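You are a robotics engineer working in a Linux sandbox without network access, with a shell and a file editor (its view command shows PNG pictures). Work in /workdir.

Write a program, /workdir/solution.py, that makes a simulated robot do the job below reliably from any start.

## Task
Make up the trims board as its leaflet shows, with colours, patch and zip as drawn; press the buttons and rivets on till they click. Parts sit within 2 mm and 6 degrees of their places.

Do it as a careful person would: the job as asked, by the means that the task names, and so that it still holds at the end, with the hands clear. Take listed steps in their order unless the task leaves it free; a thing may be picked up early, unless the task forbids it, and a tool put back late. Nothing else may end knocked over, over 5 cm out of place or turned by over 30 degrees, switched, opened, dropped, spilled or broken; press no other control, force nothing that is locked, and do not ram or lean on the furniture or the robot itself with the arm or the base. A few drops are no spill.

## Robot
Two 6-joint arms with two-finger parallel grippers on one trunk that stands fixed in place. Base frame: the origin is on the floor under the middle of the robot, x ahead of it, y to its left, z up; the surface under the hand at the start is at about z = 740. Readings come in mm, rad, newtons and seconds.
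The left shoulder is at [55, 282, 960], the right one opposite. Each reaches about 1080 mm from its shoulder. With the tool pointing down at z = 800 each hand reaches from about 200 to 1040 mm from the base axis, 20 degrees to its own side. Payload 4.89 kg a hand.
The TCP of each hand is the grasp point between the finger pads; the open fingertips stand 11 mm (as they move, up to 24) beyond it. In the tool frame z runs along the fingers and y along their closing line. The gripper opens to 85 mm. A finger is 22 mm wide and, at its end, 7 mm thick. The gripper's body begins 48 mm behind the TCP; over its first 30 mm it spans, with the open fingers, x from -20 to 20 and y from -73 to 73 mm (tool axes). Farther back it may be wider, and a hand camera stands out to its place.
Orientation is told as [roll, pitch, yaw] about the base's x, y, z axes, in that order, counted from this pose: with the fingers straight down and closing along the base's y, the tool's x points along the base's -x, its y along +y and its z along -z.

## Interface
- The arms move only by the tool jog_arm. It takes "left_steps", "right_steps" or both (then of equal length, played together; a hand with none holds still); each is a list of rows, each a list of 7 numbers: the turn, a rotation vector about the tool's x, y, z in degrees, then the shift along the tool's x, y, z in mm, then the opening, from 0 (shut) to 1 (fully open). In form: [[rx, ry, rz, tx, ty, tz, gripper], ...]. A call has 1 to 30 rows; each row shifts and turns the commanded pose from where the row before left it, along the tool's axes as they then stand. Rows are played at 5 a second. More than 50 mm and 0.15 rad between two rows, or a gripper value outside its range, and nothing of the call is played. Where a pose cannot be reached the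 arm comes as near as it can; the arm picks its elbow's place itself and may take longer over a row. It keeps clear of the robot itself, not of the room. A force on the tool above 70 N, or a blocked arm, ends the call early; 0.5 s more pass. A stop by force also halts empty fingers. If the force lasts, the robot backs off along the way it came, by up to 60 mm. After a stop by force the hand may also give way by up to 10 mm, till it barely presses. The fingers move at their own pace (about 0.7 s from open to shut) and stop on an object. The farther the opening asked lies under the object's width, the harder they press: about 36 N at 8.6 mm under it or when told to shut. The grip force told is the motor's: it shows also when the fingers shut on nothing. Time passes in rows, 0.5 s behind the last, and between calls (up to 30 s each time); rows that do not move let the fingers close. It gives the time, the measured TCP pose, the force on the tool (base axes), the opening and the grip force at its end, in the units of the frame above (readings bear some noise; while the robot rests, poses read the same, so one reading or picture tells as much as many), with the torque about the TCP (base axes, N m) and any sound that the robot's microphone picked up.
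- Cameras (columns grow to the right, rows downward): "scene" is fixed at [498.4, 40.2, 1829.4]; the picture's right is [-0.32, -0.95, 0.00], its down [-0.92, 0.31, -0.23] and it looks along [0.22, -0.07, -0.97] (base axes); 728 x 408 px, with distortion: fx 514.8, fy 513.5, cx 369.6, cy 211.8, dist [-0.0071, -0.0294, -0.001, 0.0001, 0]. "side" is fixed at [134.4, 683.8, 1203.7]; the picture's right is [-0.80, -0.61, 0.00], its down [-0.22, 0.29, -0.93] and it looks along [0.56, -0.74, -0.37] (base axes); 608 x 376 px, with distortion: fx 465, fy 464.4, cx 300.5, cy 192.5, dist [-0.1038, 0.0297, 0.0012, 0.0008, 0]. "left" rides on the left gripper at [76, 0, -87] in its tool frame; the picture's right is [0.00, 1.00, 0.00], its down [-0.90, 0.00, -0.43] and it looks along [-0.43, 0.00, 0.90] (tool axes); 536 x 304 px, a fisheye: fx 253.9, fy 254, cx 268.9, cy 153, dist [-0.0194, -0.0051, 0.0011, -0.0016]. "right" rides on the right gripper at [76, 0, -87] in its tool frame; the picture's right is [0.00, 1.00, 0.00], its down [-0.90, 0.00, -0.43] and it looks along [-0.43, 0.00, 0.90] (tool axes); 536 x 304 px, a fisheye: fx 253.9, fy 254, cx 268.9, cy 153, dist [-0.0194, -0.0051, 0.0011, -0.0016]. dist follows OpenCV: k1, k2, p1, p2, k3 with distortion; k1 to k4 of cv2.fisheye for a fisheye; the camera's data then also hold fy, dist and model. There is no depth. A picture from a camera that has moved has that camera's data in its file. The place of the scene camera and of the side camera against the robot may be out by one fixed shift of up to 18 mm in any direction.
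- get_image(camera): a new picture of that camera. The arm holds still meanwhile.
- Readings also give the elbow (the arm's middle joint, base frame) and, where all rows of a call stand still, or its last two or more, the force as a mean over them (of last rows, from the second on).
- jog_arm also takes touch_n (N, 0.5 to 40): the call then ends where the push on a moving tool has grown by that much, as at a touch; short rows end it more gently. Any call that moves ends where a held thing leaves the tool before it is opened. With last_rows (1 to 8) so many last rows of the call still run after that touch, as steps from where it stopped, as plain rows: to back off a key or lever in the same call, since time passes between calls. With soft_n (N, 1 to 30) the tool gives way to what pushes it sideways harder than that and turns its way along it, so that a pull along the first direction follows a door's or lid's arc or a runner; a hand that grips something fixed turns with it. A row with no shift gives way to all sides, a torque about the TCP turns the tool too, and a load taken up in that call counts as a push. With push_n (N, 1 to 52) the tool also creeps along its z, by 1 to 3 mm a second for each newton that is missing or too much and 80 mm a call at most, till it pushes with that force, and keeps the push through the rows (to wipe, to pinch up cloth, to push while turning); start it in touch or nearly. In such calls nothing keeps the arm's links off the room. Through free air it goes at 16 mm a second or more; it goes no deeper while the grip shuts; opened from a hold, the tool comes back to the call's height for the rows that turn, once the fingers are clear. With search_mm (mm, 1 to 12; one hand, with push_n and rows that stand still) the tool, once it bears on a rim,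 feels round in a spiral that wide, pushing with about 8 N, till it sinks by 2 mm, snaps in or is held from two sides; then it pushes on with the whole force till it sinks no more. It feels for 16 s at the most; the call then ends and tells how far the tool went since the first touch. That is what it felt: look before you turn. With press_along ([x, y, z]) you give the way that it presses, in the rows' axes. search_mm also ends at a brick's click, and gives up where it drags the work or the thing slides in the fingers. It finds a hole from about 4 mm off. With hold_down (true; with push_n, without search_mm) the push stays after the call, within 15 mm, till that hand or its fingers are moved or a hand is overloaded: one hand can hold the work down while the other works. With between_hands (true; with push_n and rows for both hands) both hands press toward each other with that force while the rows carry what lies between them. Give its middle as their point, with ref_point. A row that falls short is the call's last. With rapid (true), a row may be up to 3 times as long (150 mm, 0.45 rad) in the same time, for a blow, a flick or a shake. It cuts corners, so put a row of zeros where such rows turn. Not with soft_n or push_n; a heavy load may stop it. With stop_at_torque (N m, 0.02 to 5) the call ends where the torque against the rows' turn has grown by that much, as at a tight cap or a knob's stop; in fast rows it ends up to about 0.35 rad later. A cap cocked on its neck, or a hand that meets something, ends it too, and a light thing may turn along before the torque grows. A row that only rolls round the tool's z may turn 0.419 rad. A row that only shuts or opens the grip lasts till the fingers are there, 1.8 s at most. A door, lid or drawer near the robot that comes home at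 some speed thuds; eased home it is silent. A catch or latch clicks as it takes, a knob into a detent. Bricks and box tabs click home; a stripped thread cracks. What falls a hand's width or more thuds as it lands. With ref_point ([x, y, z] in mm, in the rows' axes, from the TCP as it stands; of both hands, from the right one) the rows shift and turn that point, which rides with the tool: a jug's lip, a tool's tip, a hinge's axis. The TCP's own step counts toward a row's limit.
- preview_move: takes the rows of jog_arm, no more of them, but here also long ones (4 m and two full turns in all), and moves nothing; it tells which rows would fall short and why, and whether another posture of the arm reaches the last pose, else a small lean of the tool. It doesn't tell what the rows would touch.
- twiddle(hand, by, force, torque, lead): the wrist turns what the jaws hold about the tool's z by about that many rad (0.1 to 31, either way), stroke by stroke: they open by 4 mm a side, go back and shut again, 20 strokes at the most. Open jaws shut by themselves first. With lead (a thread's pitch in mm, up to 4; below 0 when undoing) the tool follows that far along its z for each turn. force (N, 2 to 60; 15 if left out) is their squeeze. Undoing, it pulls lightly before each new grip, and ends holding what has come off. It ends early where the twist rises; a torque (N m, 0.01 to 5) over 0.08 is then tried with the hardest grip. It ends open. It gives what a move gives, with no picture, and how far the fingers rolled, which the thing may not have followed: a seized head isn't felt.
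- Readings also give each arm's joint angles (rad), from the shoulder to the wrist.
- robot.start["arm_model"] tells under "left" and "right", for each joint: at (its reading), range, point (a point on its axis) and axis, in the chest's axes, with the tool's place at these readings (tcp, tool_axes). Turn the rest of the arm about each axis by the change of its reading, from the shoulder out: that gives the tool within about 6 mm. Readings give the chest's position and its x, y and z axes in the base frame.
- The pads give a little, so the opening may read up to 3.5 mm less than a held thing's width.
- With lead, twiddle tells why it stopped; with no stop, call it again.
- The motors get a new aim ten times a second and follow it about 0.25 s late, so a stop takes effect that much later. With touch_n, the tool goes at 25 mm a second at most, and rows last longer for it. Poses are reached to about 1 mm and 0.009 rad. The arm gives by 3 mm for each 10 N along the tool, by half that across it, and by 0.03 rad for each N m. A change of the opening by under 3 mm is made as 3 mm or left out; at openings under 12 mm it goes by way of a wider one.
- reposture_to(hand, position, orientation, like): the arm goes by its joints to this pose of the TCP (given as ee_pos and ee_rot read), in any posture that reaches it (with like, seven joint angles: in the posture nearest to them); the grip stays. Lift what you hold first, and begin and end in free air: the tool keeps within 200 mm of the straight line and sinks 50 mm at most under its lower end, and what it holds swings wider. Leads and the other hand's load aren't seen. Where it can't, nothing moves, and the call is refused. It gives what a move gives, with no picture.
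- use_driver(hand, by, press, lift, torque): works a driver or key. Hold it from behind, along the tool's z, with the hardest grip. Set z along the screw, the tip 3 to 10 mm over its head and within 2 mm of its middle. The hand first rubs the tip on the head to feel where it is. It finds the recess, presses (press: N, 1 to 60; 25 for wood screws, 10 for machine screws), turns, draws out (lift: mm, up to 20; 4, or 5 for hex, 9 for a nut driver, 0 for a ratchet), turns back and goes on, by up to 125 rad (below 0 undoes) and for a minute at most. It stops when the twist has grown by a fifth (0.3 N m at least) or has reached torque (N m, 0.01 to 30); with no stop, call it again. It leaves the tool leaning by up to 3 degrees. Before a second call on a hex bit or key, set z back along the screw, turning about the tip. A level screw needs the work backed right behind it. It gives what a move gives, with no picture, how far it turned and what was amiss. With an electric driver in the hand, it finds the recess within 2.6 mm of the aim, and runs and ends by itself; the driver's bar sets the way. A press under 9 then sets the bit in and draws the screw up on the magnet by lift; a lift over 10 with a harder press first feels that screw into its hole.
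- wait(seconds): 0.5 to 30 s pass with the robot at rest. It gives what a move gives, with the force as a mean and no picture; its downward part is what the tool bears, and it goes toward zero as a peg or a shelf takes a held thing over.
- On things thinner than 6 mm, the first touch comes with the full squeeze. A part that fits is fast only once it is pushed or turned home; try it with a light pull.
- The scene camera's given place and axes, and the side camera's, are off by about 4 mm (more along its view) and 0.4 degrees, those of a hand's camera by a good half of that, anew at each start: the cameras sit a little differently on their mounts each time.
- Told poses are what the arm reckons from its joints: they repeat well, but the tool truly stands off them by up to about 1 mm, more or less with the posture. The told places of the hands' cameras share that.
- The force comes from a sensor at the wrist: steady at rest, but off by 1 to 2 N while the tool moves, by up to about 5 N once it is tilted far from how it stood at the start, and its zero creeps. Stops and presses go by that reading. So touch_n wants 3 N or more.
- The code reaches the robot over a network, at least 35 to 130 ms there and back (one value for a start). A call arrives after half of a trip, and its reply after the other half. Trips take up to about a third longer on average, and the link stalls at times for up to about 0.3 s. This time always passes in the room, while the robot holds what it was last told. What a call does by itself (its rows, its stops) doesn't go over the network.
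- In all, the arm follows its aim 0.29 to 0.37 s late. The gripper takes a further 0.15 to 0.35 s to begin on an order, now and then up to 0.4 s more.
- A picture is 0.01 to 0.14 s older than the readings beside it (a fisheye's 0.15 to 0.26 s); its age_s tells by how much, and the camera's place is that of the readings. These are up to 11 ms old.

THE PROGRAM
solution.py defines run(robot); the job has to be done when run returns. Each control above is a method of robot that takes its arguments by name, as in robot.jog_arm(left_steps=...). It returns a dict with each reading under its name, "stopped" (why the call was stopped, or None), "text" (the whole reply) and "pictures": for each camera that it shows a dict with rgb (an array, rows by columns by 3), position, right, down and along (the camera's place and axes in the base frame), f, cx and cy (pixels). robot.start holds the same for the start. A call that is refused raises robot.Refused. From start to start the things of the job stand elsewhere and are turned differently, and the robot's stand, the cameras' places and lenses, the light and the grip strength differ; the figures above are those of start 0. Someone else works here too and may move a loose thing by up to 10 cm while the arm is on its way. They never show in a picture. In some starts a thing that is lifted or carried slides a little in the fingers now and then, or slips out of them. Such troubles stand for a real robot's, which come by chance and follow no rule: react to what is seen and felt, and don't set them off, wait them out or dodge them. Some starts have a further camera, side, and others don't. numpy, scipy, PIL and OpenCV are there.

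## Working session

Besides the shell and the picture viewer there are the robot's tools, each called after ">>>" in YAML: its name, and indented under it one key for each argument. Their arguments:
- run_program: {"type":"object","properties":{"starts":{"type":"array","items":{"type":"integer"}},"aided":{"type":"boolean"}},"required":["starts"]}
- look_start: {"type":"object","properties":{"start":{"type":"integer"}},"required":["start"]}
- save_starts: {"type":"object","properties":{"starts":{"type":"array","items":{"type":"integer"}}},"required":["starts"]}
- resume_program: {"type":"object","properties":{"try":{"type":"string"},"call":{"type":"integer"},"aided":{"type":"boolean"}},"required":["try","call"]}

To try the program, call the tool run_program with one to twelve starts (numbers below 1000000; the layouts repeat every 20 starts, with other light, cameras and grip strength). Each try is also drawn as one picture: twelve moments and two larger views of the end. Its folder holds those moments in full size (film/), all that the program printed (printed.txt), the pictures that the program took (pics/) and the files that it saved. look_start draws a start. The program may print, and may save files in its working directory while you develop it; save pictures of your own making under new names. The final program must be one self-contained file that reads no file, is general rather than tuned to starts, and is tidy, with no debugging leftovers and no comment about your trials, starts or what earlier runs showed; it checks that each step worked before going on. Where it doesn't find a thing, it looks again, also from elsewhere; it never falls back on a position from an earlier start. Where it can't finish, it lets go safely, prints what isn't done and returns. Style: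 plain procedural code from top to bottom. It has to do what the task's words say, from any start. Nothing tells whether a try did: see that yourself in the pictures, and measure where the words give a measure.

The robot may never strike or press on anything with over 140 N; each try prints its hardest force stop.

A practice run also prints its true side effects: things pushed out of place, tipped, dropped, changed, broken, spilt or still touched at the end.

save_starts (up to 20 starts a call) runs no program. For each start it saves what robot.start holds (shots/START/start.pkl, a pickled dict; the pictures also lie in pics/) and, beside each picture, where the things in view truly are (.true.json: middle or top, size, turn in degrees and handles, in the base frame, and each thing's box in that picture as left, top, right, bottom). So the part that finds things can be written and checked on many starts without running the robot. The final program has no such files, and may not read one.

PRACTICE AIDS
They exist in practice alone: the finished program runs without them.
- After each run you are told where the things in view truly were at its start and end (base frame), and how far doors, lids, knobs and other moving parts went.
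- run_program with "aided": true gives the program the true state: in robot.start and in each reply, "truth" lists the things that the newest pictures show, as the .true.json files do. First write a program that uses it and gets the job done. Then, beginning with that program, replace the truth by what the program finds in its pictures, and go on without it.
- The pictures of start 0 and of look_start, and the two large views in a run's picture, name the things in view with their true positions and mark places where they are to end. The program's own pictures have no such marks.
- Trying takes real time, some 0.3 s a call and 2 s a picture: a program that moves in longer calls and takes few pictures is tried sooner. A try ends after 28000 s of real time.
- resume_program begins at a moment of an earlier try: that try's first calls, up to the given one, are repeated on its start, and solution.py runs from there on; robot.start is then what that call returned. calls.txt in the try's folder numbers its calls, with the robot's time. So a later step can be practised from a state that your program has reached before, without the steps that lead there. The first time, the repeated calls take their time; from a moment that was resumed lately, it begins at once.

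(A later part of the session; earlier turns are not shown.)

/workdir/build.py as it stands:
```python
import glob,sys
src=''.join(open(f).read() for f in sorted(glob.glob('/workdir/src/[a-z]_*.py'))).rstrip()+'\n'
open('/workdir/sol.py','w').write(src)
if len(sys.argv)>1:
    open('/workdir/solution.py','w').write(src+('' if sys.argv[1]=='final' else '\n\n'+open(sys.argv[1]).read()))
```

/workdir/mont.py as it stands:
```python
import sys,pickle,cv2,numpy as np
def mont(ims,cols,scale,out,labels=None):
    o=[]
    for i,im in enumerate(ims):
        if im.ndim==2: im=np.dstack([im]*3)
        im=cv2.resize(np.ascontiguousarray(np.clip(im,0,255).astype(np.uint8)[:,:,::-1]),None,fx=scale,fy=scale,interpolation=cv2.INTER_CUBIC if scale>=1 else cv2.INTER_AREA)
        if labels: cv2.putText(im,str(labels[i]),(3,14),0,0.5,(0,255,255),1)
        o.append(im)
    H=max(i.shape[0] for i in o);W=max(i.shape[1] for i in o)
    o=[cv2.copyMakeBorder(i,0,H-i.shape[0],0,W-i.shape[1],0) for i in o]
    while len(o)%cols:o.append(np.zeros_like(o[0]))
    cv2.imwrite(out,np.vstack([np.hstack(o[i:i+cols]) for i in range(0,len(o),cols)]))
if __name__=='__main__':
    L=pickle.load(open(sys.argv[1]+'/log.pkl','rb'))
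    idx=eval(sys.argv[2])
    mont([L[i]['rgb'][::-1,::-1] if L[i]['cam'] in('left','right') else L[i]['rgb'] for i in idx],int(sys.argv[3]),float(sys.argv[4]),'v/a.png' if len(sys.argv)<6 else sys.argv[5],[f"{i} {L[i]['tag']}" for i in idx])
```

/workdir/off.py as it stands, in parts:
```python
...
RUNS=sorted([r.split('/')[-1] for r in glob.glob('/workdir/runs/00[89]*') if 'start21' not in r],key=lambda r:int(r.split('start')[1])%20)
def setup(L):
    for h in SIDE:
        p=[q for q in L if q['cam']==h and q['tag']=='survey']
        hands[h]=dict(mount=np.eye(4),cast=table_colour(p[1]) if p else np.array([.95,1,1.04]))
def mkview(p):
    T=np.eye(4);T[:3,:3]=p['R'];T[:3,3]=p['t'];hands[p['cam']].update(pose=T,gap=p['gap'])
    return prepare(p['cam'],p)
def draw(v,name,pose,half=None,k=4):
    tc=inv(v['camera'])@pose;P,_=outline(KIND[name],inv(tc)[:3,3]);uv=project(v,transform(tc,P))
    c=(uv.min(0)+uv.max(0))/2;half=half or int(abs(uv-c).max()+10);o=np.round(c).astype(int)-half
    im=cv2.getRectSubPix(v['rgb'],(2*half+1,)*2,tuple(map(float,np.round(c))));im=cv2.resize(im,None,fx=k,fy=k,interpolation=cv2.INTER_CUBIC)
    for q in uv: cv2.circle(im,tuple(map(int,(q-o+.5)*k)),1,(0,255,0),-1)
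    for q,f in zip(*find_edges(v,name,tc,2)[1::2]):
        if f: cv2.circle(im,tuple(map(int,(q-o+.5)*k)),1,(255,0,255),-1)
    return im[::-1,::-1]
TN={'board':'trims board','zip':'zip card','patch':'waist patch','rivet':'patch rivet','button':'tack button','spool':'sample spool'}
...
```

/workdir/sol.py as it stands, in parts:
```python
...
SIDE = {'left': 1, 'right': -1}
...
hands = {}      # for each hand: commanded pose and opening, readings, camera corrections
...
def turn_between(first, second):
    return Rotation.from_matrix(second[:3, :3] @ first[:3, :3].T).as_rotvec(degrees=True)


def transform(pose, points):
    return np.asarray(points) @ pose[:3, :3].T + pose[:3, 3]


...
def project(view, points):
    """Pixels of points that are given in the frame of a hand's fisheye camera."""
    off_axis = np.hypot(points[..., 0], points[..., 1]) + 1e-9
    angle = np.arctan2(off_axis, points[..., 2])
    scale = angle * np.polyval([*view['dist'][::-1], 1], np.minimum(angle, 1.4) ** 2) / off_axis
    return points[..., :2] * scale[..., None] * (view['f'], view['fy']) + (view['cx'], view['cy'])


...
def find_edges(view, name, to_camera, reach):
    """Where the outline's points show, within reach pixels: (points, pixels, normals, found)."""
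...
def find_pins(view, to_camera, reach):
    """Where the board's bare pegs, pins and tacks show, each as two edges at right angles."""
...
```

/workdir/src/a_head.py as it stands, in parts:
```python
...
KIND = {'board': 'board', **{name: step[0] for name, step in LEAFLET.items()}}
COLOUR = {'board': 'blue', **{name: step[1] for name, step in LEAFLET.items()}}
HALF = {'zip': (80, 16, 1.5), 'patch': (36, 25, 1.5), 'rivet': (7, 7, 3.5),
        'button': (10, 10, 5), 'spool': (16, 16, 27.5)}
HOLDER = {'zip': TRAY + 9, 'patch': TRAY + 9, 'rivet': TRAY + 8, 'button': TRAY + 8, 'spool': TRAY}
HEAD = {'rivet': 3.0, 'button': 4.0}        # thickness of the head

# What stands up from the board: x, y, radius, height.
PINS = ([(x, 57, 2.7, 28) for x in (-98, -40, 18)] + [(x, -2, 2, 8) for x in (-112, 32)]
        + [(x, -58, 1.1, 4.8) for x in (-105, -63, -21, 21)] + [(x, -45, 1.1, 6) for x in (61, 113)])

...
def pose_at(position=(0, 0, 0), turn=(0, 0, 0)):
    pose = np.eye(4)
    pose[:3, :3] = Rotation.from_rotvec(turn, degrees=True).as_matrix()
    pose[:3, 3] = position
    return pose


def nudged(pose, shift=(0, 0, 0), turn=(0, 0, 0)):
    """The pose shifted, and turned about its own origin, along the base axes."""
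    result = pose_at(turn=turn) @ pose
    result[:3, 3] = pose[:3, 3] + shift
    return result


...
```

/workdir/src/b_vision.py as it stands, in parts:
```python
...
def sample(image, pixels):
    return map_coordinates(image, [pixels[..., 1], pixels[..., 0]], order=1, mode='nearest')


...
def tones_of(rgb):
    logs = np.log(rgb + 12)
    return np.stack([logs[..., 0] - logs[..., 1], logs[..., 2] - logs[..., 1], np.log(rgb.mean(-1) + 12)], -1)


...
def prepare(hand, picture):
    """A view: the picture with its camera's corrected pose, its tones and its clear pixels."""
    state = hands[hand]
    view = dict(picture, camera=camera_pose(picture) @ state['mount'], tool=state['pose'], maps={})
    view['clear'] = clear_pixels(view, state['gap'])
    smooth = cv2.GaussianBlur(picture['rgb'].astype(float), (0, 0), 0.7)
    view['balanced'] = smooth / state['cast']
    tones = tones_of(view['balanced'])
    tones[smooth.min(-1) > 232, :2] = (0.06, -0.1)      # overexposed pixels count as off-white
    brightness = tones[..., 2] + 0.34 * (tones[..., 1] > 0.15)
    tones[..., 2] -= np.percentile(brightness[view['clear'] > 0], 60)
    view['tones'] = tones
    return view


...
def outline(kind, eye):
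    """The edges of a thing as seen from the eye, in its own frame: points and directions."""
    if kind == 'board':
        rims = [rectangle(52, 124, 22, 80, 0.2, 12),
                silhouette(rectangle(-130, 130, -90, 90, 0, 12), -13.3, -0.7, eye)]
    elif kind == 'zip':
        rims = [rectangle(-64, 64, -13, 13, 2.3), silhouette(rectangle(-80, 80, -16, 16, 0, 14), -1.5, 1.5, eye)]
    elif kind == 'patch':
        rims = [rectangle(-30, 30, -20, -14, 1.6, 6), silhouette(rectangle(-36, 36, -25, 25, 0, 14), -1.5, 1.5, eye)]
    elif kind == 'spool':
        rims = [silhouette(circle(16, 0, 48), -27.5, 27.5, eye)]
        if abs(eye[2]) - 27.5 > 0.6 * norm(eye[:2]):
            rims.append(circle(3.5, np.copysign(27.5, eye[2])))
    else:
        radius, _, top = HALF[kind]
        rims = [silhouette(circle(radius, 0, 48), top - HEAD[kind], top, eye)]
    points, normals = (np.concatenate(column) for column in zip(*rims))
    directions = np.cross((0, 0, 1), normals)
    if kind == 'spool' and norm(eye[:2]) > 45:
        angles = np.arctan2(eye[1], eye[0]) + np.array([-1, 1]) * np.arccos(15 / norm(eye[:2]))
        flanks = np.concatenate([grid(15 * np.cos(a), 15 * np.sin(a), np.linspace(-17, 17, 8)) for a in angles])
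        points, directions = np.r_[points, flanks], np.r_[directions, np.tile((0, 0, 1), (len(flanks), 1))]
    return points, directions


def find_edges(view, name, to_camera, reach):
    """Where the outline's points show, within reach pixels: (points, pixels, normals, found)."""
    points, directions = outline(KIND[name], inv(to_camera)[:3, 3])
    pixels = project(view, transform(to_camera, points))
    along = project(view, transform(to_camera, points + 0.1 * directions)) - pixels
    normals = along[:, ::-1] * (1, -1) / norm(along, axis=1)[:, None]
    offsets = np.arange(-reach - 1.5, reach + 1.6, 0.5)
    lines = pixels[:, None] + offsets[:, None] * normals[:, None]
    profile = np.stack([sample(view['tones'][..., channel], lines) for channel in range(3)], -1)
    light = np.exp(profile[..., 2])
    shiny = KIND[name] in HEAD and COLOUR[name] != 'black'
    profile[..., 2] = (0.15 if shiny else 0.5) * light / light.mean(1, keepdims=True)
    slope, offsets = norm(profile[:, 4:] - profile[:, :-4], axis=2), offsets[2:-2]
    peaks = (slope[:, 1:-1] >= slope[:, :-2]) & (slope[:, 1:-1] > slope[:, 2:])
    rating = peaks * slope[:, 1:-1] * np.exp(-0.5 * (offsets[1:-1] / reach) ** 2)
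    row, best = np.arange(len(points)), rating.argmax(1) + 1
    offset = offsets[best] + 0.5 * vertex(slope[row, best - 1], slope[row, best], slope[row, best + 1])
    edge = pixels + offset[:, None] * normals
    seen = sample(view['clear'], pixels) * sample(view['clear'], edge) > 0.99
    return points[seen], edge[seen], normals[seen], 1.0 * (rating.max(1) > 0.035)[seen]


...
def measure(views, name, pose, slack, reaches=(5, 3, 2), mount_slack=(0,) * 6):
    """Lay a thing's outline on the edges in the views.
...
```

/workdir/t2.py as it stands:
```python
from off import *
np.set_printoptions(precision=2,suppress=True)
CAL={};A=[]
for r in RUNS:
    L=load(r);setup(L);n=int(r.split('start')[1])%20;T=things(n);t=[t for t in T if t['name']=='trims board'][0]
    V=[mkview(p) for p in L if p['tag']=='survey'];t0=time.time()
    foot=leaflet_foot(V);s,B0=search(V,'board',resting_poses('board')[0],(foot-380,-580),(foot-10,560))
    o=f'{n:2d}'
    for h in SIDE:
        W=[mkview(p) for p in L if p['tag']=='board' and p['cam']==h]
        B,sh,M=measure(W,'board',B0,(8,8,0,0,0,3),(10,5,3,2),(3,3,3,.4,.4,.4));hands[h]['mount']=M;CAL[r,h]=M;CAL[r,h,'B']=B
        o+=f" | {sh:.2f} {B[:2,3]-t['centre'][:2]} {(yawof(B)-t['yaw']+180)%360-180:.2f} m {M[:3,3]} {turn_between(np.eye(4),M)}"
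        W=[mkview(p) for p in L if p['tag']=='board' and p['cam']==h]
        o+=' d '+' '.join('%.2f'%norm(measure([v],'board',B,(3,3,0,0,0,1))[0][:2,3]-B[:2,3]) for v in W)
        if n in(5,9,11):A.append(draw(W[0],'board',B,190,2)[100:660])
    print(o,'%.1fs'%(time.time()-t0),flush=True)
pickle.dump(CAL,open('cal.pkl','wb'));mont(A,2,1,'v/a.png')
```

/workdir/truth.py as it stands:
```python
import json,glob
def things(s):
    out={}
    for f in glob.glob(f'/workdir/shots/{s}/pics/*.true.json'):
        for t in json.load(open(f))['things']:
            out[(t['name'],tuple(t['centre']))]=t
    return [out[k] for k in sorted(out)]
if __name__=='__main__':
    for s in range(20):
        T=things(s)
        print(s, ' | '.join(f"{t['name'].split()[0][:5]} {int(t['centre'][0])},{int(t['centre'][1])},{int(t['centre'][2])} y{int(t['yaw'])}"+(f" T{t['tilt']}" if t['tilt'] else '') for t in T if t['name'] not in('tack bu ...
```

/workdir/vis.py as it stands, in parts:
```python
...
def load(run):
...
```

View /workdir/v/a.png

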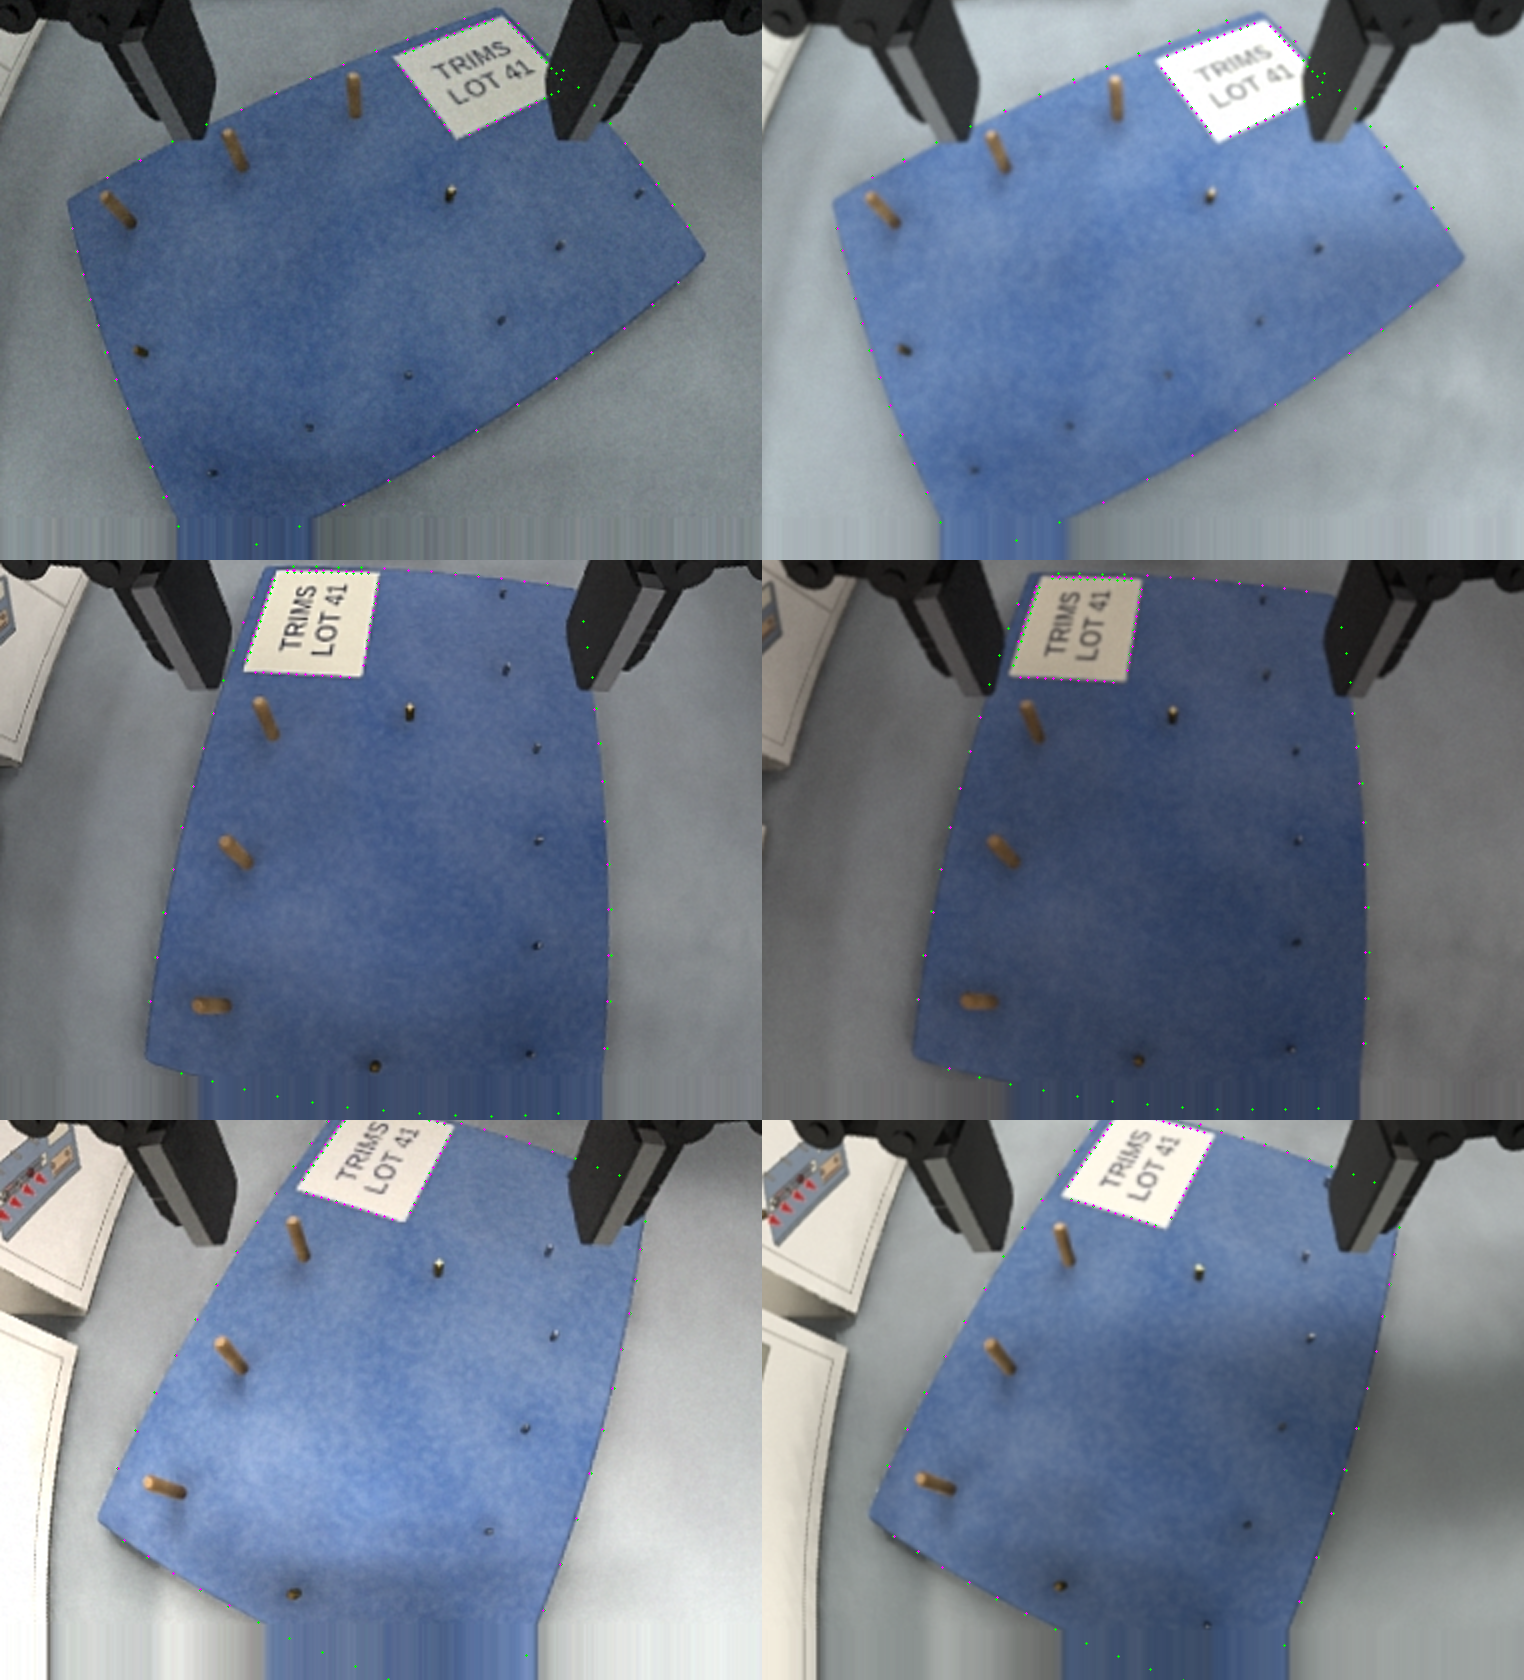

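```bash
cd /workdir && cat > t3.py <<'E'
from off import *
from collections import defaultdict
np.set_printoptions(precision=2,suppress=True)
CAL=pickle.load(open('cal.pkl','rb'));R=defaultdict(list);PJ=defaultdict(list)
for r in RUNS:
    L=load(r);setup(L)
    for h in SIDE:
        hands[h]['mount']=CAL[r,h];B=CAL[r,h,'B']
        for v in [mkview(p) for p in L if p['tag']=='board' and p['cam']==h]:
            tc=inv(v['camera'])@B;P,uv,n,ok=find_edges(v,'board',tc,2);pr=lambda P:project(v,transform(tc,P))
            for p,u,nn,o in zip(P,uv,n,ok):
                if not o:continue
                ax=0 if (abs(p[0])>129 or abs(p[0]-52)<.6 or abs(p[0]-124)<.6) and abs(p[1])<89 else 1;d=np.eye(3)[ax]
                R[(ax,round(p[ax]),round(p[2]))].append((u-pr(p))@nn/((pr(p+d)-pr(p))@nn))
            for P,uv,n,_ in find_pins(v,tc,2):
                p=P[0];PJ[tuple(p)].append((np.array([pr(p+d)-pr(p) for d in np.eye(3)]).T,uv[0]-pr(p)))
for k in sorted(R):print(k,len(R[k]),np.percentile(R[k],[16,50,84]))
for k in PJ:
    J=np.concatenate([a for a,b in PJ[k]]);e=np.concatenate([b for a,b in PJ[k]]);x=np.linalg.lstsq(J,e,rcond=None)[0];print(np.array(k),len(PJ[k]),x,(e-J@x).std().round(2))
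for h in SIDE: print(h,*[f([np.r_[CAL[r,h][:3,3],turn_between(np.eye(4),CAL[r,h])] for r in RUNS],0) for f in(np.mean,np.std)])
E
python3 t3.py
```

```text
(0, -130, -1) 1102 [0.33 0.86 1.28]
(0, 52, 0) 1439 [-0.66 -0.37 -0.13]
(0, 124, 0) 1152 [0.28 0.69 1.02]
(0, 130, -1) 1168 [-1.03 -0.64 -0.17]
(1, -90, -13) 96 [0.02 0.18 0.34]
(1, -90, -1) 1148 [0.09 0.76 1.22]
(1, 22, 0) 1399 [-0.67 -0.42 -0.17]
(1, 80, 0) 1161 [0.39 0.73 1.19]
(1, 90, -13) 72 [-0.43 -0.21  0.03]
(1, 90, -1) 1164 [-1.16 -0.77 -0.04]
[-98.  57.  14.] 81 [-0.12  0.22 -0.51] 0.28
[18. 57. 14.] 114 [ 0.11  0.06 -0.4 ] 0.25
[-112.   -2.    4.] 102 [-0.14 -0.05  0.45] 0.29
[32. -2.  4.] 115 [0.04 0.05 0.81] 0.19
[-105.   -58.     2.4] 95 [-0.06 -0.    0.52] 0.24
[-63.  -58.    2.4] 112 [-0.05 -0.11  0.39] 0.2
[-21.  -58.    2.4] 113 [-0.   -0.03  0.26] 0.19
[ 21.  -58.    2.4] 112 [0.14 0.06 0.48] 0.21
[ 61. -45.   3.] 113 [ 0.19 -0.02  0.52] 0.21
[113. -45.   3.] 90 [ 0.08 -0.01 -0.08] 0.24
[-40.  57.  14.] 115 [-0.08  0.11 -0.52] 0.26
left [ 1.09  0.11 -1.5  -0.23  0.07 -0.09] [1.46 1.21 2.39 0.12 0.12 0.09]
right [ 0.19 -1.83  0.71 -0.18  0.04 -0.09] [1.51 1.22 3.39 0.13 0.19 0.1 ]
```

```bash
cd /workdir && python3 - <<'E'
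s=open('src/b_vision.py').read()
a=s.index("    profile = np.stack([sample(view['tones']");b=s.index("    slope, offsets = norm(")
s=s[:a]+"""    profile = np.stack([sample(view['light'][..., channel], lines) for channel in range(3)], -1)
    profile /= 2.2 * (profile.mean(1, keepdims=True) + 0.02)
    shiny = KIND[name] in HEAD and COLOUR[name] != 'black'
    profile = profile @ np.array([(1, -1, 0), (0, -1, 1), np.full(3, 0.05 if shiny else 0.17)]).T
"""+s[b:]
s=s.replace("""    tones = tones_of(view['balanced'])
""","""    view['light'] = cv2.GaussianBlur((picture['rgb'] / state['cast'] / 255) ** 2.2, (0, 0), 0.7)
    tones = tones_of(view['balanced'])
""")
open('src/b_vision.py','w').write(s)
E
python3 t2.py | cut -c1-220 | head -8; python3 t3.py
```

```text
 0 | 0.99 [-0.52 -0.69] 0.26 m [ 2.58 -0.47 -1.34] [-0.06 -0.1  -0.04] d 0.05 0.05 0.01 | 0.99 [-0.12 -0.36] 0.28 m [-3.03 -1.25  1.6 ] [-0.19 -0.03 -0.14] d 0.07 0.07 0.05 1.2s
 1 | 0.98 [-0.4  -0.69] -0.07 m [ 1.14 -0.54  0.93] [-0.11 -0.02  0.01] d 0.12 0.09 0.08 | 0.99 [-0.53 -0.21] 0.00 m [ 0.66 -1.9  -1.09] [-0.21  0.1   0.05] d 0.03 0.04 0.03 1.1s
 2 | 0.97 [-0.06 -0.13] -0.08 m [ 0.14 -1.81 -3.06] [-0.21  0.01 -0.01] d 0.04 0.01 0.03 | 0.99 [-0.15 -0.27] -0.33 m [ 0.4  -1.07  0.3 ] [-0.12  0.08  0.07] d 0.03 0.02 0.01 1.1s
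 3 | 1.00 [0.48 0.01] -0.29 m [-1.83  1.25 -5.96] [-0.11  0.12 -0.15] d 0.06 0.07 0.10 | 1.00 [0.36 0.2 ] -0.16 m [-2.37 -0.86  5.12] [-0.18  0.25 -0.01] d 0.08 0.13 0.04 1.1s
 4 | 0.97 [ 1.38 -0.06] -0.08 m [-0.64 -0.98  3.48] [-0.04 -0.04 -0.01] d 0.05 0.03 0.02 | 1.00 [ 0.52 -0.53] -0.29 m [ 0.33 -3.15 -4.75] [-0.4  -0.18 -0.03] d 0.06 0.06 0.08 1.1s
 5 | 1.00 [-0.08  0.18] 0.08 m [ 1.71  1.36 -1.71] [0.02 0.24 0.12] d 0.07 0.08 0.02 | 1.00 [0.27 0.7 ] 0.37 m [-1.53 -1.15 -2.44] [-0.21  0.23 -0.08] d 0.08 0.15 0.13 1.1s
 6 | 0.99 [-0.49 -0.89] 0.66 m [ 1.87 -0.58 -1.27] [-0.19  0.2  -0.15] d 0.07 0.08 0.07 | 1.00 [0.04 0.67] 0.52 m [-1.98 -1.13  1.58] [0.21 0.18 0.06] d 0.05 0.15 0.12 1.1s
 7 | 1.00 [0.08 0.18] 0.02 m [ 2.36 -0.89  3.68] [-0.26  0.19  0.23] d 0.09 0.13 0.15 | 1.00 [0.09 0.16] 0.12 m [ 1.09 -1.13  6.9 ] [-0.1   0.1   0.03] d 0.03 0.03 0.02 1.1s
(0, -130, -1) 1107 [0.16 0.57 0.92]
(0, 52, 0) 1439 [-0.04  0.1   0.31]
(0, 124, 0) 1153 [-0.12  0.07  0.37]
(0, 130, -1) 1160 [-0.9  -0.52 -0.12]
(1, -90, -13) 96 [-0.29  0.08  0.73]
(1, -90, -1) 1149 [0.08 0.58 0.94]
(1, 22, 0) 1399 [-0.05  0.08  0.29]
(1, 80, 0) 1175 [-0.11  0.03  0.24]
(1, 90, -13) 72 [-0.36 -0.07  0.23]
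(1, 90, -1) 1159 [-0.95 -0.65 -0.15]
[-98.  57.  14.] 89 [-0.16  0.17 -0.55] 0.25
[-40.  57.  14.] 118 [-0.15  0.05 -0.58] 0.25
[18. 57. 14.] 114 [ 0.02 -0.01 -0.47] 0.25
[-112.   -2.    4.] 107 [-0.18 -0.05  0.35] 0.3
[32. -2.  4.] 115 [-0.05 -0.01  0.75] 0.18
[-105.   -58.     2.4] 94 [-0.14 -0.02  0.45] 0.23
[-63.  -58.    2.4] 112 [-0.14 -0.14  0.26] 0.21
[-21.  -58.    2.4] 113 [-0.07 -0.07  0.17] 0.2
[ 21.  -58.    2.4] 115 [0.07 0.02 0.38] 0.2
[ 61. -45.   3.] 110 [ 0.11 -0.08  0.45] 0.18
[113. -45.   3.] 89 [ 0.   -0.06 -0.19] 0.25
left [ 0.96  0.29 -1.4  -0.18  0.11 -0.04] [1.48 1.18 2.39 0.12 0.11 0.09]
right [-0.04 -1.68  0.8  -0.13  0.1  -0.04] [1.51 1.18 3.42 0.14 0.16 0.08]
```

```bash
cd /workdir && rm -f v/a.png && sed -i 's/-13.3, -0.7, eye/-13.5, -1.7, eye/' src/b_vision.py && sed -i 's/2.7, 28)/2.7, 27)/; s/-2, 2, 8)/-2, 2, 9)/; s/1.1, 4.8)/1.1, 5.3)/; s/1.1, 6)/1.1, 6.3)/' src/a_head.py && python3 t2.py >/dev/null; python3 t3.py | head -21; cat > t4.py <<'E'
from off import *
from collections import defaultdict
np.set_printoptions(precision=2,suppress=True)
CAL=pickle.load(open('cal.pkl','rb'));R=defaultdict(list);A=[];la=[]
for r in RUNS:
    L=load(r);setup(L);n=int(r.split('start')[1])%20;T=things(n);g=lambda k:[t for t in T if t['name']==TN[k]]
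    for h in SIDE: hands[h]['mount']=CAL[r,h]
    V=[mkview(p) for p in L if p['tag'] not in('survey','board','leaflet')]
    items=list(zip(('silver button','red button','gold button','black button'),sorted(g('button'),key=lambda t:-t['centre'][1])))+[('first rivet',t) for t in g('rivet')]+[('patch',g('patch')[0]),('zip',g('zip')[0])]+[('white spool',t) for t in g('spool')]
    for name,t in items:
        k=KIND[name];P=pose_at((*t['centre'][:2],t['foot_top_z'][0]+HALF[k][2]),(0,0,t['yaw']))
        if t['tilt']:P=pose_at((*t['centre'][:2],755.3),(0,0,t['yaw']+90))@pose_at(turn=(0,90,0))
        W=[v for v in V if v['cam']==('left' if t['centre'][1]>0 else 'right') and norm(v['camera'][:2,3]-P[:2,3])<135 and sample(v['clear'],project(v,transform(inv(v['camera']),P[None,:3,3])))[0]>.9]
        if len(W)<2:continue
        yw=3 if k in('zip','patch') or t['tilt'] else 0
        Q,sh,_=measure(W,name,P,(3,3,3,0,0,yw));Q0=measure(W,name,P,(3,3,0,0,0,yw))[0]
        v=min([v for v in W if v['tag']!='mid'],key=lambda v:norm(v['tool'][:2,3]-P[:2,3]))
        Q1,sh1,_=measure([v],name,P,(3,3,0,0,0,yw))
        d=(Q1[:3,3]-P[:3,3])@v['tool'][:3,:3]
        R[name+('L' if t['tilt'] else '')].append([sh,sh1,Q[2,3]-P[2,3],*d[:2],norm(Q1[:2,3]-Q0[:2,3])])
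        if n in(5,9,12,14): im=draw(v,name,Q1);A.append(cv2.resize(im,(220,220),interpolation=cv2.INTER_AREA));la.append(f'{n} {sh1:.2f}')
for k,v in R.items():print('%14s'%k,len(v),'mean',np.mean(v,0),'sd',np.std(v,0),'min',np.min(v,0)[:2],'max',np.abs(v).max(0)[2:])
mont(A,8,1,'v/a.png',la)
E
python3 t4.py
```

```text
(0, -130, -2) 1109 [-0.21  0.08  0.38]
(0, 52, 0) 1439 [-0.05  0.08  0.27]
(0, 124, 0) 1154 [-0.24 -0.01  0.24]
(0, 130, -2) 1156 [-0.4  -0.06  0.37]
(1, -90, -14) 96 [-0.31 -0.    0.86]
(1, -90, -2) 1148 [-0.08  0.17  0.47]
(1, 22, 0) 1399 [-0.09  0.06  0.27]
(1, 80, 0) 1172 [-0.21 -0.02  0.15]
(1, 90, -14) 72 [-0.32 -0.03  0.27]
(1, 90, -2) 1165 [-0.52 -0.21  0.07]
[-98.   57.   13.5] 88 [-0.12  0.18 -0.19] 0.27
[-40.   57.   13.5] 119 [-0.1   0.01 -0.09] 0.22
[18.  57.  13.5] 114 [ 0.05 -0.05  0.05] 0.22
[-112.    -2.     4.5] 104 [-0.15 -0.04 -0.46] 0.29
[32.  -2.   4.5] 117 [-0.04 -0.    0.09] 0.16
[-105.    -58.      2.65] 90 [-0.1  -0.02  0.08] 0.2
[-63.   -58.     2.65] 113 [-0.09 -0.11 -0.07] 0.2
[-21.   -58.     2.65] 117 [-0.05 -0.03 -0.17] 0.19
[ 21.   -58.     2.65] 112 [0.07 0.05 0.06] 0.19
[ 61.   -45.     3.15] 110 [ 0.09 -0.04  0.23] 0.18
[113.   -45.     3.15] 87 [-0.02 -0.04 -0.46] 0.29
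 silver button 20 mean [ 0.62  0.63 -0.81 -1.1   0.02  1.27] sd [0.06 0.08 1.56 1.15 0.6  0.81] min [0.51 0.52] max [4.62 2.92 1.34 2.41]
    red button 20 mean [ 0.77  0.84 -0.02 -0.41 -0.11  0.24] sd [0.03 0.08 0.42 0.55 0.5  0.12] min [0.71 0.72] max [1.06 1.47 1.17 0.46]
   gold button 20 mean [ 0.72  0.87 -0.07 -0.61 -0.18  0.34] sd [0.04 0.06 0.33 0.53 0.65 0.2 ] min [0.64 0.76] max [0.67 1.99 1.74 0.92]
  black button 20 mean [ 0.88  0.86 -0.26 -0.19 -0.05  0.29] sd [0.04 0.07 0.41 0.55 0.53 0.19] min [0.79 0.77] max [1.17 1.34 1.1  0.89]
   first rivet 40 mean [ 0.78  0.74 -0.63  0.16 -0.07  0.42] sd [0.05 0.15 0.4  0.57 0.55 0.32] min [0.66 0.46] max [1.43 1.73 1.27 1.9 ]
         patch 20 mean [ 0.86  0.94 -0.22 -0.62  0.07  0.31] sd [0.04 0.07 0.25 0.64 0.54 0.14] min [0.79 0.8 ] max [0.66 1.66 1.32 0.57]
           zip 20 mean [ 0.99  1.   -0.23 -0.16  0.04  0.17] sd [0.01 0.   0.19 0.35 0.44 0.08] min [0.96 1.  ] max [0.53 0.63 0.77 0.31]
  white spoolL 13 mean [ 0.94  0.94 -0.28  0.21  0.04  0.33] sd [0.08 0.12 0.91 0.6  0.5  0.39] min [0.69 0.53] max [3.14 0.9  1.27 1.6 ]
   white spool 29 mean [ 0.92  0.95 -0.22 -0.16  0.01  0.18] sd [0.05 0.04 0.4  0.44 0.41 0.11] min [0.8  0.84] max [0.97 1.21 0.95 0.4 ]
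```

View /workdir/v/a.png

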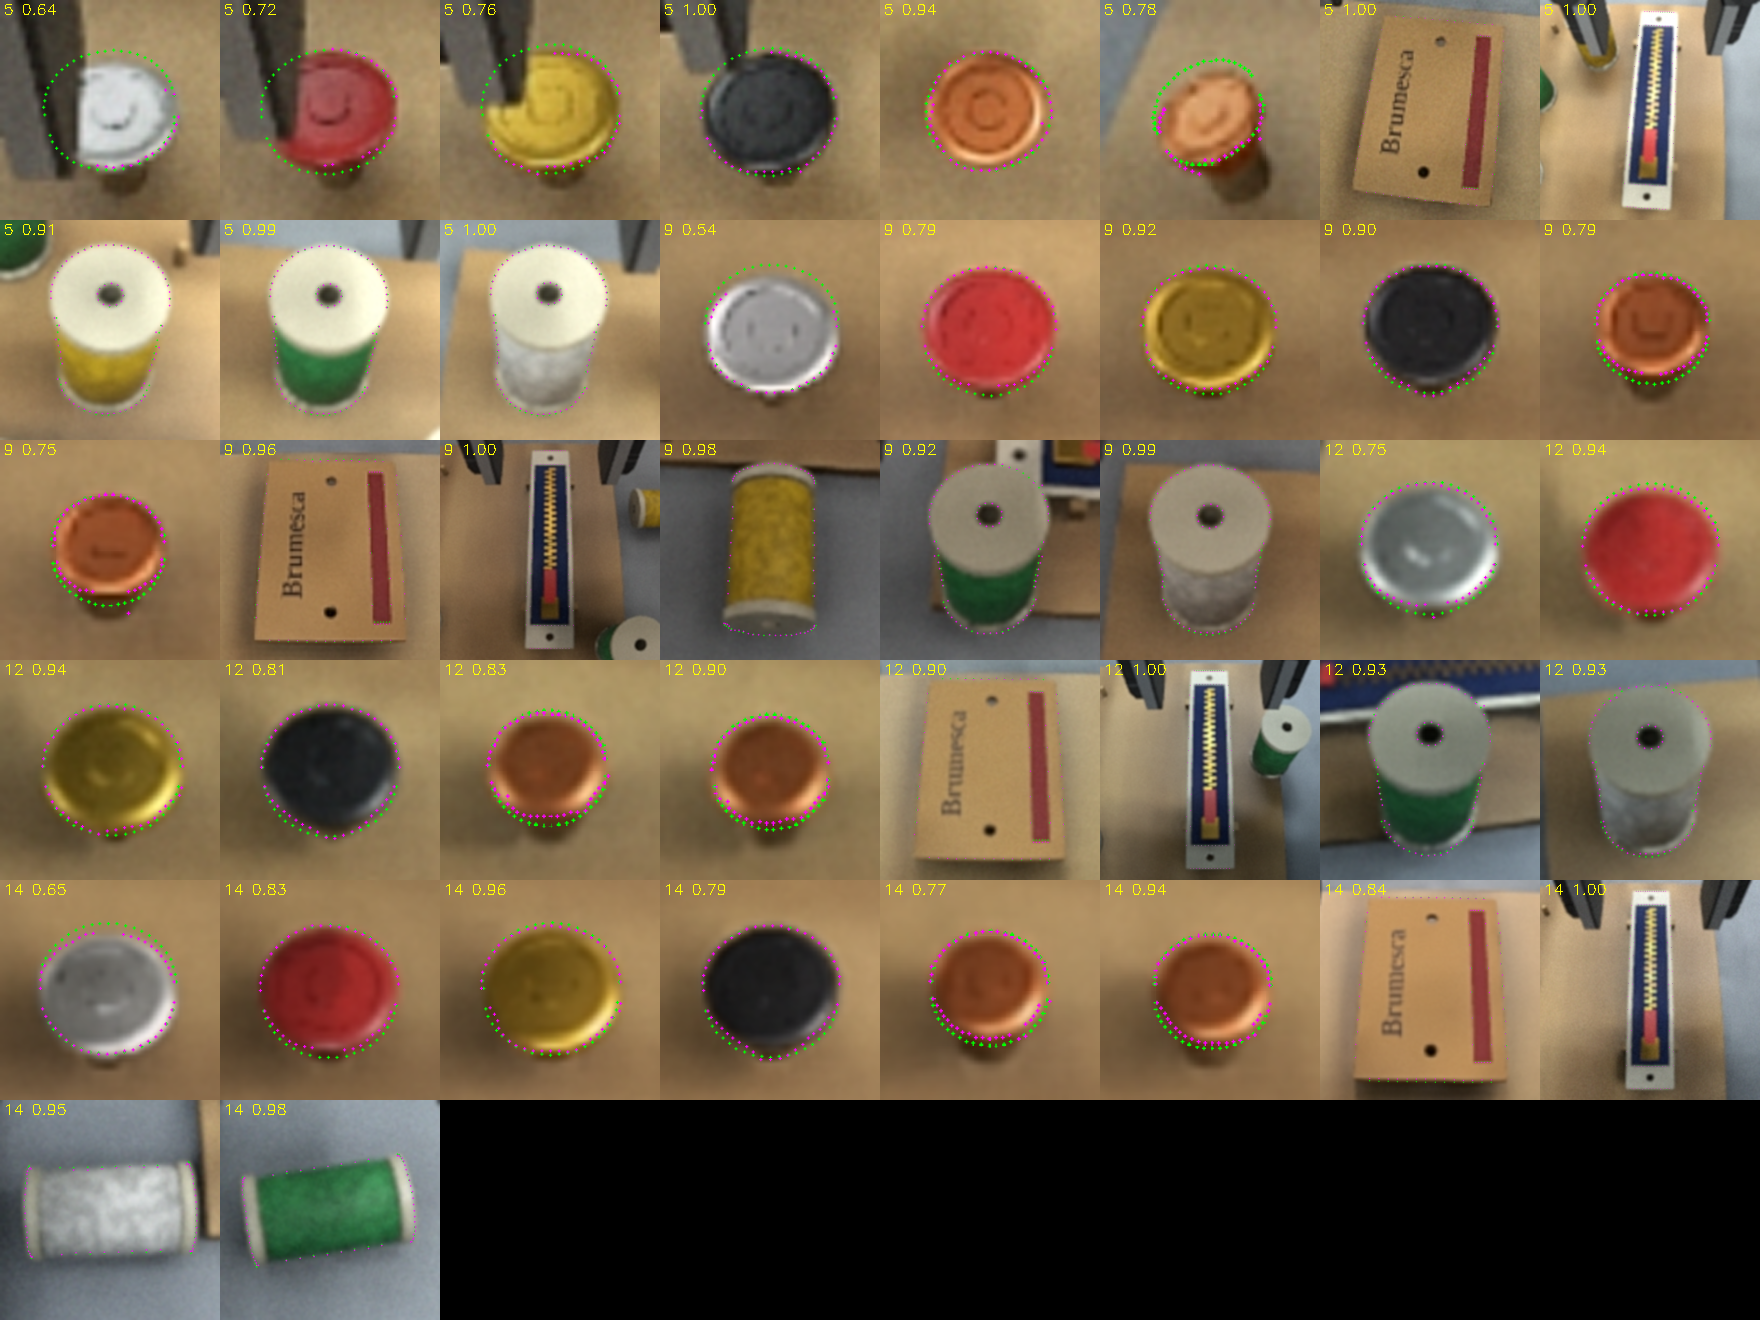

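```bash
cd /workdir && python3 - <<'E'
s=open('src/b_vision.py').read()
a=s.index("    profile = np.stack([sample(view['light']");b=s.index("    slope, offsets = norm(")
s=s[:a]+"""    profile = np.stack([sample(view['light'][..., channel], lines) for channel in range(3)], -1)
    if KIND[name] in HEAD and VAR['log']:
        profile = np.log(profile + VAR['log'] * profile.mean(1, keepdims=True) + 0.004) / 2.2
    else:
        profile /= 2.2 * (profile.mean(1, keepdims=True) + 0.02)
    shiny = KIND[name] in HEAD and COLOUR[name] != 'black'
    profile = profile @ np.array([(1, -1, 0), (0, -1, 1), np.full(3, VAR['w'] if shiny else 0.17)]).T
"""+s[b:]
s=s.replace("top - HEAD[kind], top, eye)","top - HEAD[kind][1], top - HEAD[kind][0], eye)")
open('src/b_vision.py','w').write(s)
s=open('src/a_head.py').read()
s=s.replace("HEAD = {'rivet': 3.0, 'button': 4.0}        # thickness of the head","HEAD = {'rivet': (0.7, 1.7), 'button': (0.8, 2.7)}      # the head's rim, counted down from its top\nVAR = dict(log=0, w=0.05)")
open('src/a_head.py','w').write(s)
E
cat > t5.py <<'E'
from off import *
from collections import defaultdict
np.set_printoptions(precision=2,suppress=True)
CAL=pickle.load(open('cal.pkl','rb'));R=defaultdict(list)
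VARS=[(0,.05),(0,.15),(1e-6,.03),(1e-6,.08),(.3,.03),(.3,.08)]
for r in RUNS:
    L=load(r);setup(L);n=int(r.split('start')[1])%20;T=things(n);g=lambda k:[t for t in T if t['name']==TN[k]]
    if n in(1,5):continue
    hands['left']['mount']=CAL[r,'left']
    V=[mkview(p) for p in L if p['tag'] in('tack button','patch rivet')]
    items=list(zip(('silver button','red button','gold button','black button'),sorted(g('button'),key=lambda t:-t['centre'][1])))+[('first rivet',t) for t in sorted(g('rivet'),key=lambda t:-t['centre'][1])]
    X=np.array([t['centre'][:2] for _,t in items]+[g('patch')[0]['centre'][:2]]);Z=X[:,0]+1j*X[:,1];M=np.array([-75+55j,-25+55j,25+55j,75+55j,-75-40j,-30-40j,50-40j])
    q=((Z-Z.mean())*np.conj(M-M.mean())).sum();q/=abs(q);Z2=Z.mean()+(M-M.mean())*q;R['lay'].append((Z-Z2)/q)
    for (name,t),z in zip(items,Z2):
        k=KIND[name];P=pose_at((z.real,z.imag,t['foot_top_z'][0]+HALF[k][2]))
        v=min(V,key=lambda v:norm(v['tool'][:2,3]-P[:2,3]))
        for var in VARS:
            VAR.update(log=var[0],w=var[1])
            Q1,sh1,_=measure([v],name,nudged(P,(*np.random.randn(2)*.7,0)),(3,3,0,0,0,0));d=(Q1[:3,3]-P[:3,3])@v['tool'][:3,:3]
            tc=inv(v['camera'])@Q1;Pp,uv,nn,ok=find_edges(v,name,tc,2);pr=lambda P:project(v,transform(tc,P));N=Pp*[1,1,0]/HALF[k][0]
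            e=((uv-pr(Pp))*nn).sum(1)/((pr(Pp+N)-pr(Pp))*nn).sum(1);c=N@v['tool'][:3,0]
            R[var,name].append([sh1,*d[:2],np.median(e[c>.7]),np.median(e[abs(c)<.4]),np.median(e[c<-.7])])
print(np.mean(R.pop('lay'),0))
for k in sorted(R):v=R[k];print(k[0],'%14s'%k[1],'mean',np.mean(v,0),'sd',np.std(v,0))
E
python3 t5.py
```

```text
[-0.03+0.j   -0.05+0.03j -0.05-0.06j  0.05-0.01j  0.04-0.01j  0.11+0.08j -0.08-0.04j]
(0, 0.05)   black button mean [ 0.95 -0.49 -0.04  0.12  0.04 -0.01] sd [0.02 0.49 0.51 0.13 0.03 0.04]
(0, 0.05)    first rivet mean [ 0.89 -0.08 -0.08 -0.16 -0.17 -0.08] sd [0.11 0.49 0.42 0.19 0.16 0.06]
(0, 0.05)    gold button mean [ 0.95 -0.66 -0.11  0.24  0.09  0.03] sd [0.03 0.47 0.52 0.18 0.13 0.07]
(0, 0.05)     red button mean [ 0.96 -0.66 -0.07  0.08  0.03  0.  ] sd [0.02 0.44 0.46 0.11 0.03 0.04]
(0, 0.05)  silver button mean [ 0.92 -0.69 -0.   -0.45 -0.23 -0.43] sd [0.08 0.51 0.44 0.22 0.09 0.21]
(0, 0.15)   black button mean [ 0.95 -0.49 -0.04  0.11  0.04 -0.01] sd [0.02 0.49 0.51 0.13 0.03 0.04]
(0, 0.15)    first rivet mean [ 0.92 -0.18  0.03 -0.29 -0.13 -0.25] sd [0.11 0.53 0.44 0.12 0.1  0.08]
(0, 0.15)    gold button mean [ 0.97 -0.71 -0.12 -0.15  0.02 -0.06] sd [0.03 0.49 0.53 0.12 0.09 0.03]
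(0, 0.15)     red button mean [ 0.98 -0.65 -0.06 -0.    0.03 -0.02] sd [0.02 0.45 0.46 0.1  0.03 0.03]
(0, 0.15)  silver button mean [ 0.92 -0.52  0.03 -0.42 -0.17 -0.3 ] sd [0.07 0.55 0.45 0.18 0.09 0.16]
(1e-06, 0.03)   black button mean [ 0.59 -0.08  0.4  -0.31 -0.37 -0.34] sd [0.07 0.56 0.74 0.37 0.2  0.59]
(1e-06, 0.03)    first rivet mean [ 0.89  0.95  0.01 -0.09 -0.11 -0.02] sd [0.09 0.48 0.43 0.18 0.17 0.08]
(1e-06, 0.03)    gold button mean [ 0.91  0.2   0.04 -0.11  0.09 -0.03] sd [0.07 0.53 0.56 0.21 0.16 0.16]
(1e-06, 0.03)     red button mean [ 0.8   0.23  0.27 -0.57 -0.26 -0.28] sd [0.07 0.51 0.49 0.2  0.1  0.1 ]
(1e-06, 0.03)  silver button mean [ 0.96 -0.39  0.07  0.21  0.46  0.19] sd [0.05 0.51 0.43 0.16 0.1  0.17]
(1e-06, 0.08)   black button mean [ 0.6  -0.12  0.38 -0.32 -0.41 -0.41] sd [0.07 0.57 0.71 0.39 0.2  0.63]
(1e-06, 0.08)    first rivet mean [ 0.88  0.92  0.06 -0.1  -0.1  -0.02] sd [0.09 0.49 0.42 0.17 0.15 0.1 ]
(1e-06, 0.08)    gold button mean [ 0.93  0.16  0.07 -0.1   0.06 -0.05] sd [0.06 0.53 0.55 0.21 0.16 0.15]
(1e-06, 0.08)     red button mean [ 0.8   0.2   0.26 -0.54 -0.25 -0.3 ] sd [0.07 0.51 0.49 0.18 0.1  0.11]
(1e-06, 0.08)  silver button mean [ 0.98 -0.4   0.08  0.15  0.4   0.17] sd [0.03 0.52 0.44 0.17 0.09 0.15]
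(0.3, 0.03)   black button mean [ 0.91 -0.32  0.05 -0.49 -0.34 -0.39] sd [0.08 0.6  0.51 0.21 0.07 0.26]
(0.3, 0.03)    first rivet mean [ 0.9   0.76 -0.01  0.03 -0.11  0.03] sd [0.09 0.47 0.43 0.18 0.18 0.11]
(0.3, 0.03)    gold button mean [0.95 0.02 0.03 0.03 0.14 0.05] sd [0.05 0.48 0.5  0.16 0.14 0.09]
(0.3, 0.03)     red button mean [ 0.92 -0.1   0.08 -0.33 -0.23 -0.22] sd [0.05 0.46 0.49 0.1  0.08 0.09]
(0.3, 0.03)  silver button mean [ 0.99 -0.45  0.11 -0.    0.27  0.05] sd [0.02 0.51 0.42 0.14 0.08 0.09]
(0.3, 0.08)   black button mean [ 0.89 -0.28  0.07 -0.53 -0.34 -0.36] sd [0.09 0.53 0.53 0.25 0.07 0.27]
(0.3, 0.08)    first rivet mean [ 0.88  0.72  0.03 -0.04 -0.14 -0.01] sd [0.09 0.46 0.44 0.2  0.13 0.09]
(0.3, 0.08)    gold button mean [0.96 0.01 0.03 0.04 0.13 0.04] sd [0.05 0.49 0.51 0.17 0.14 0.08]
(0.3, 0.08)     red button mean [ 0.92 -0.11  0.08 -0.32 -0.23 -0.22] sd [0.05 0.46 0.5  0.09 0.08 0.09]
(0.3, 0.08)  silver button mean [ 1.   -0.47  0.09 -0.04  0.22  0.01] sd [0.02 0.51 0.42 0.13 0.07 0.09]
```

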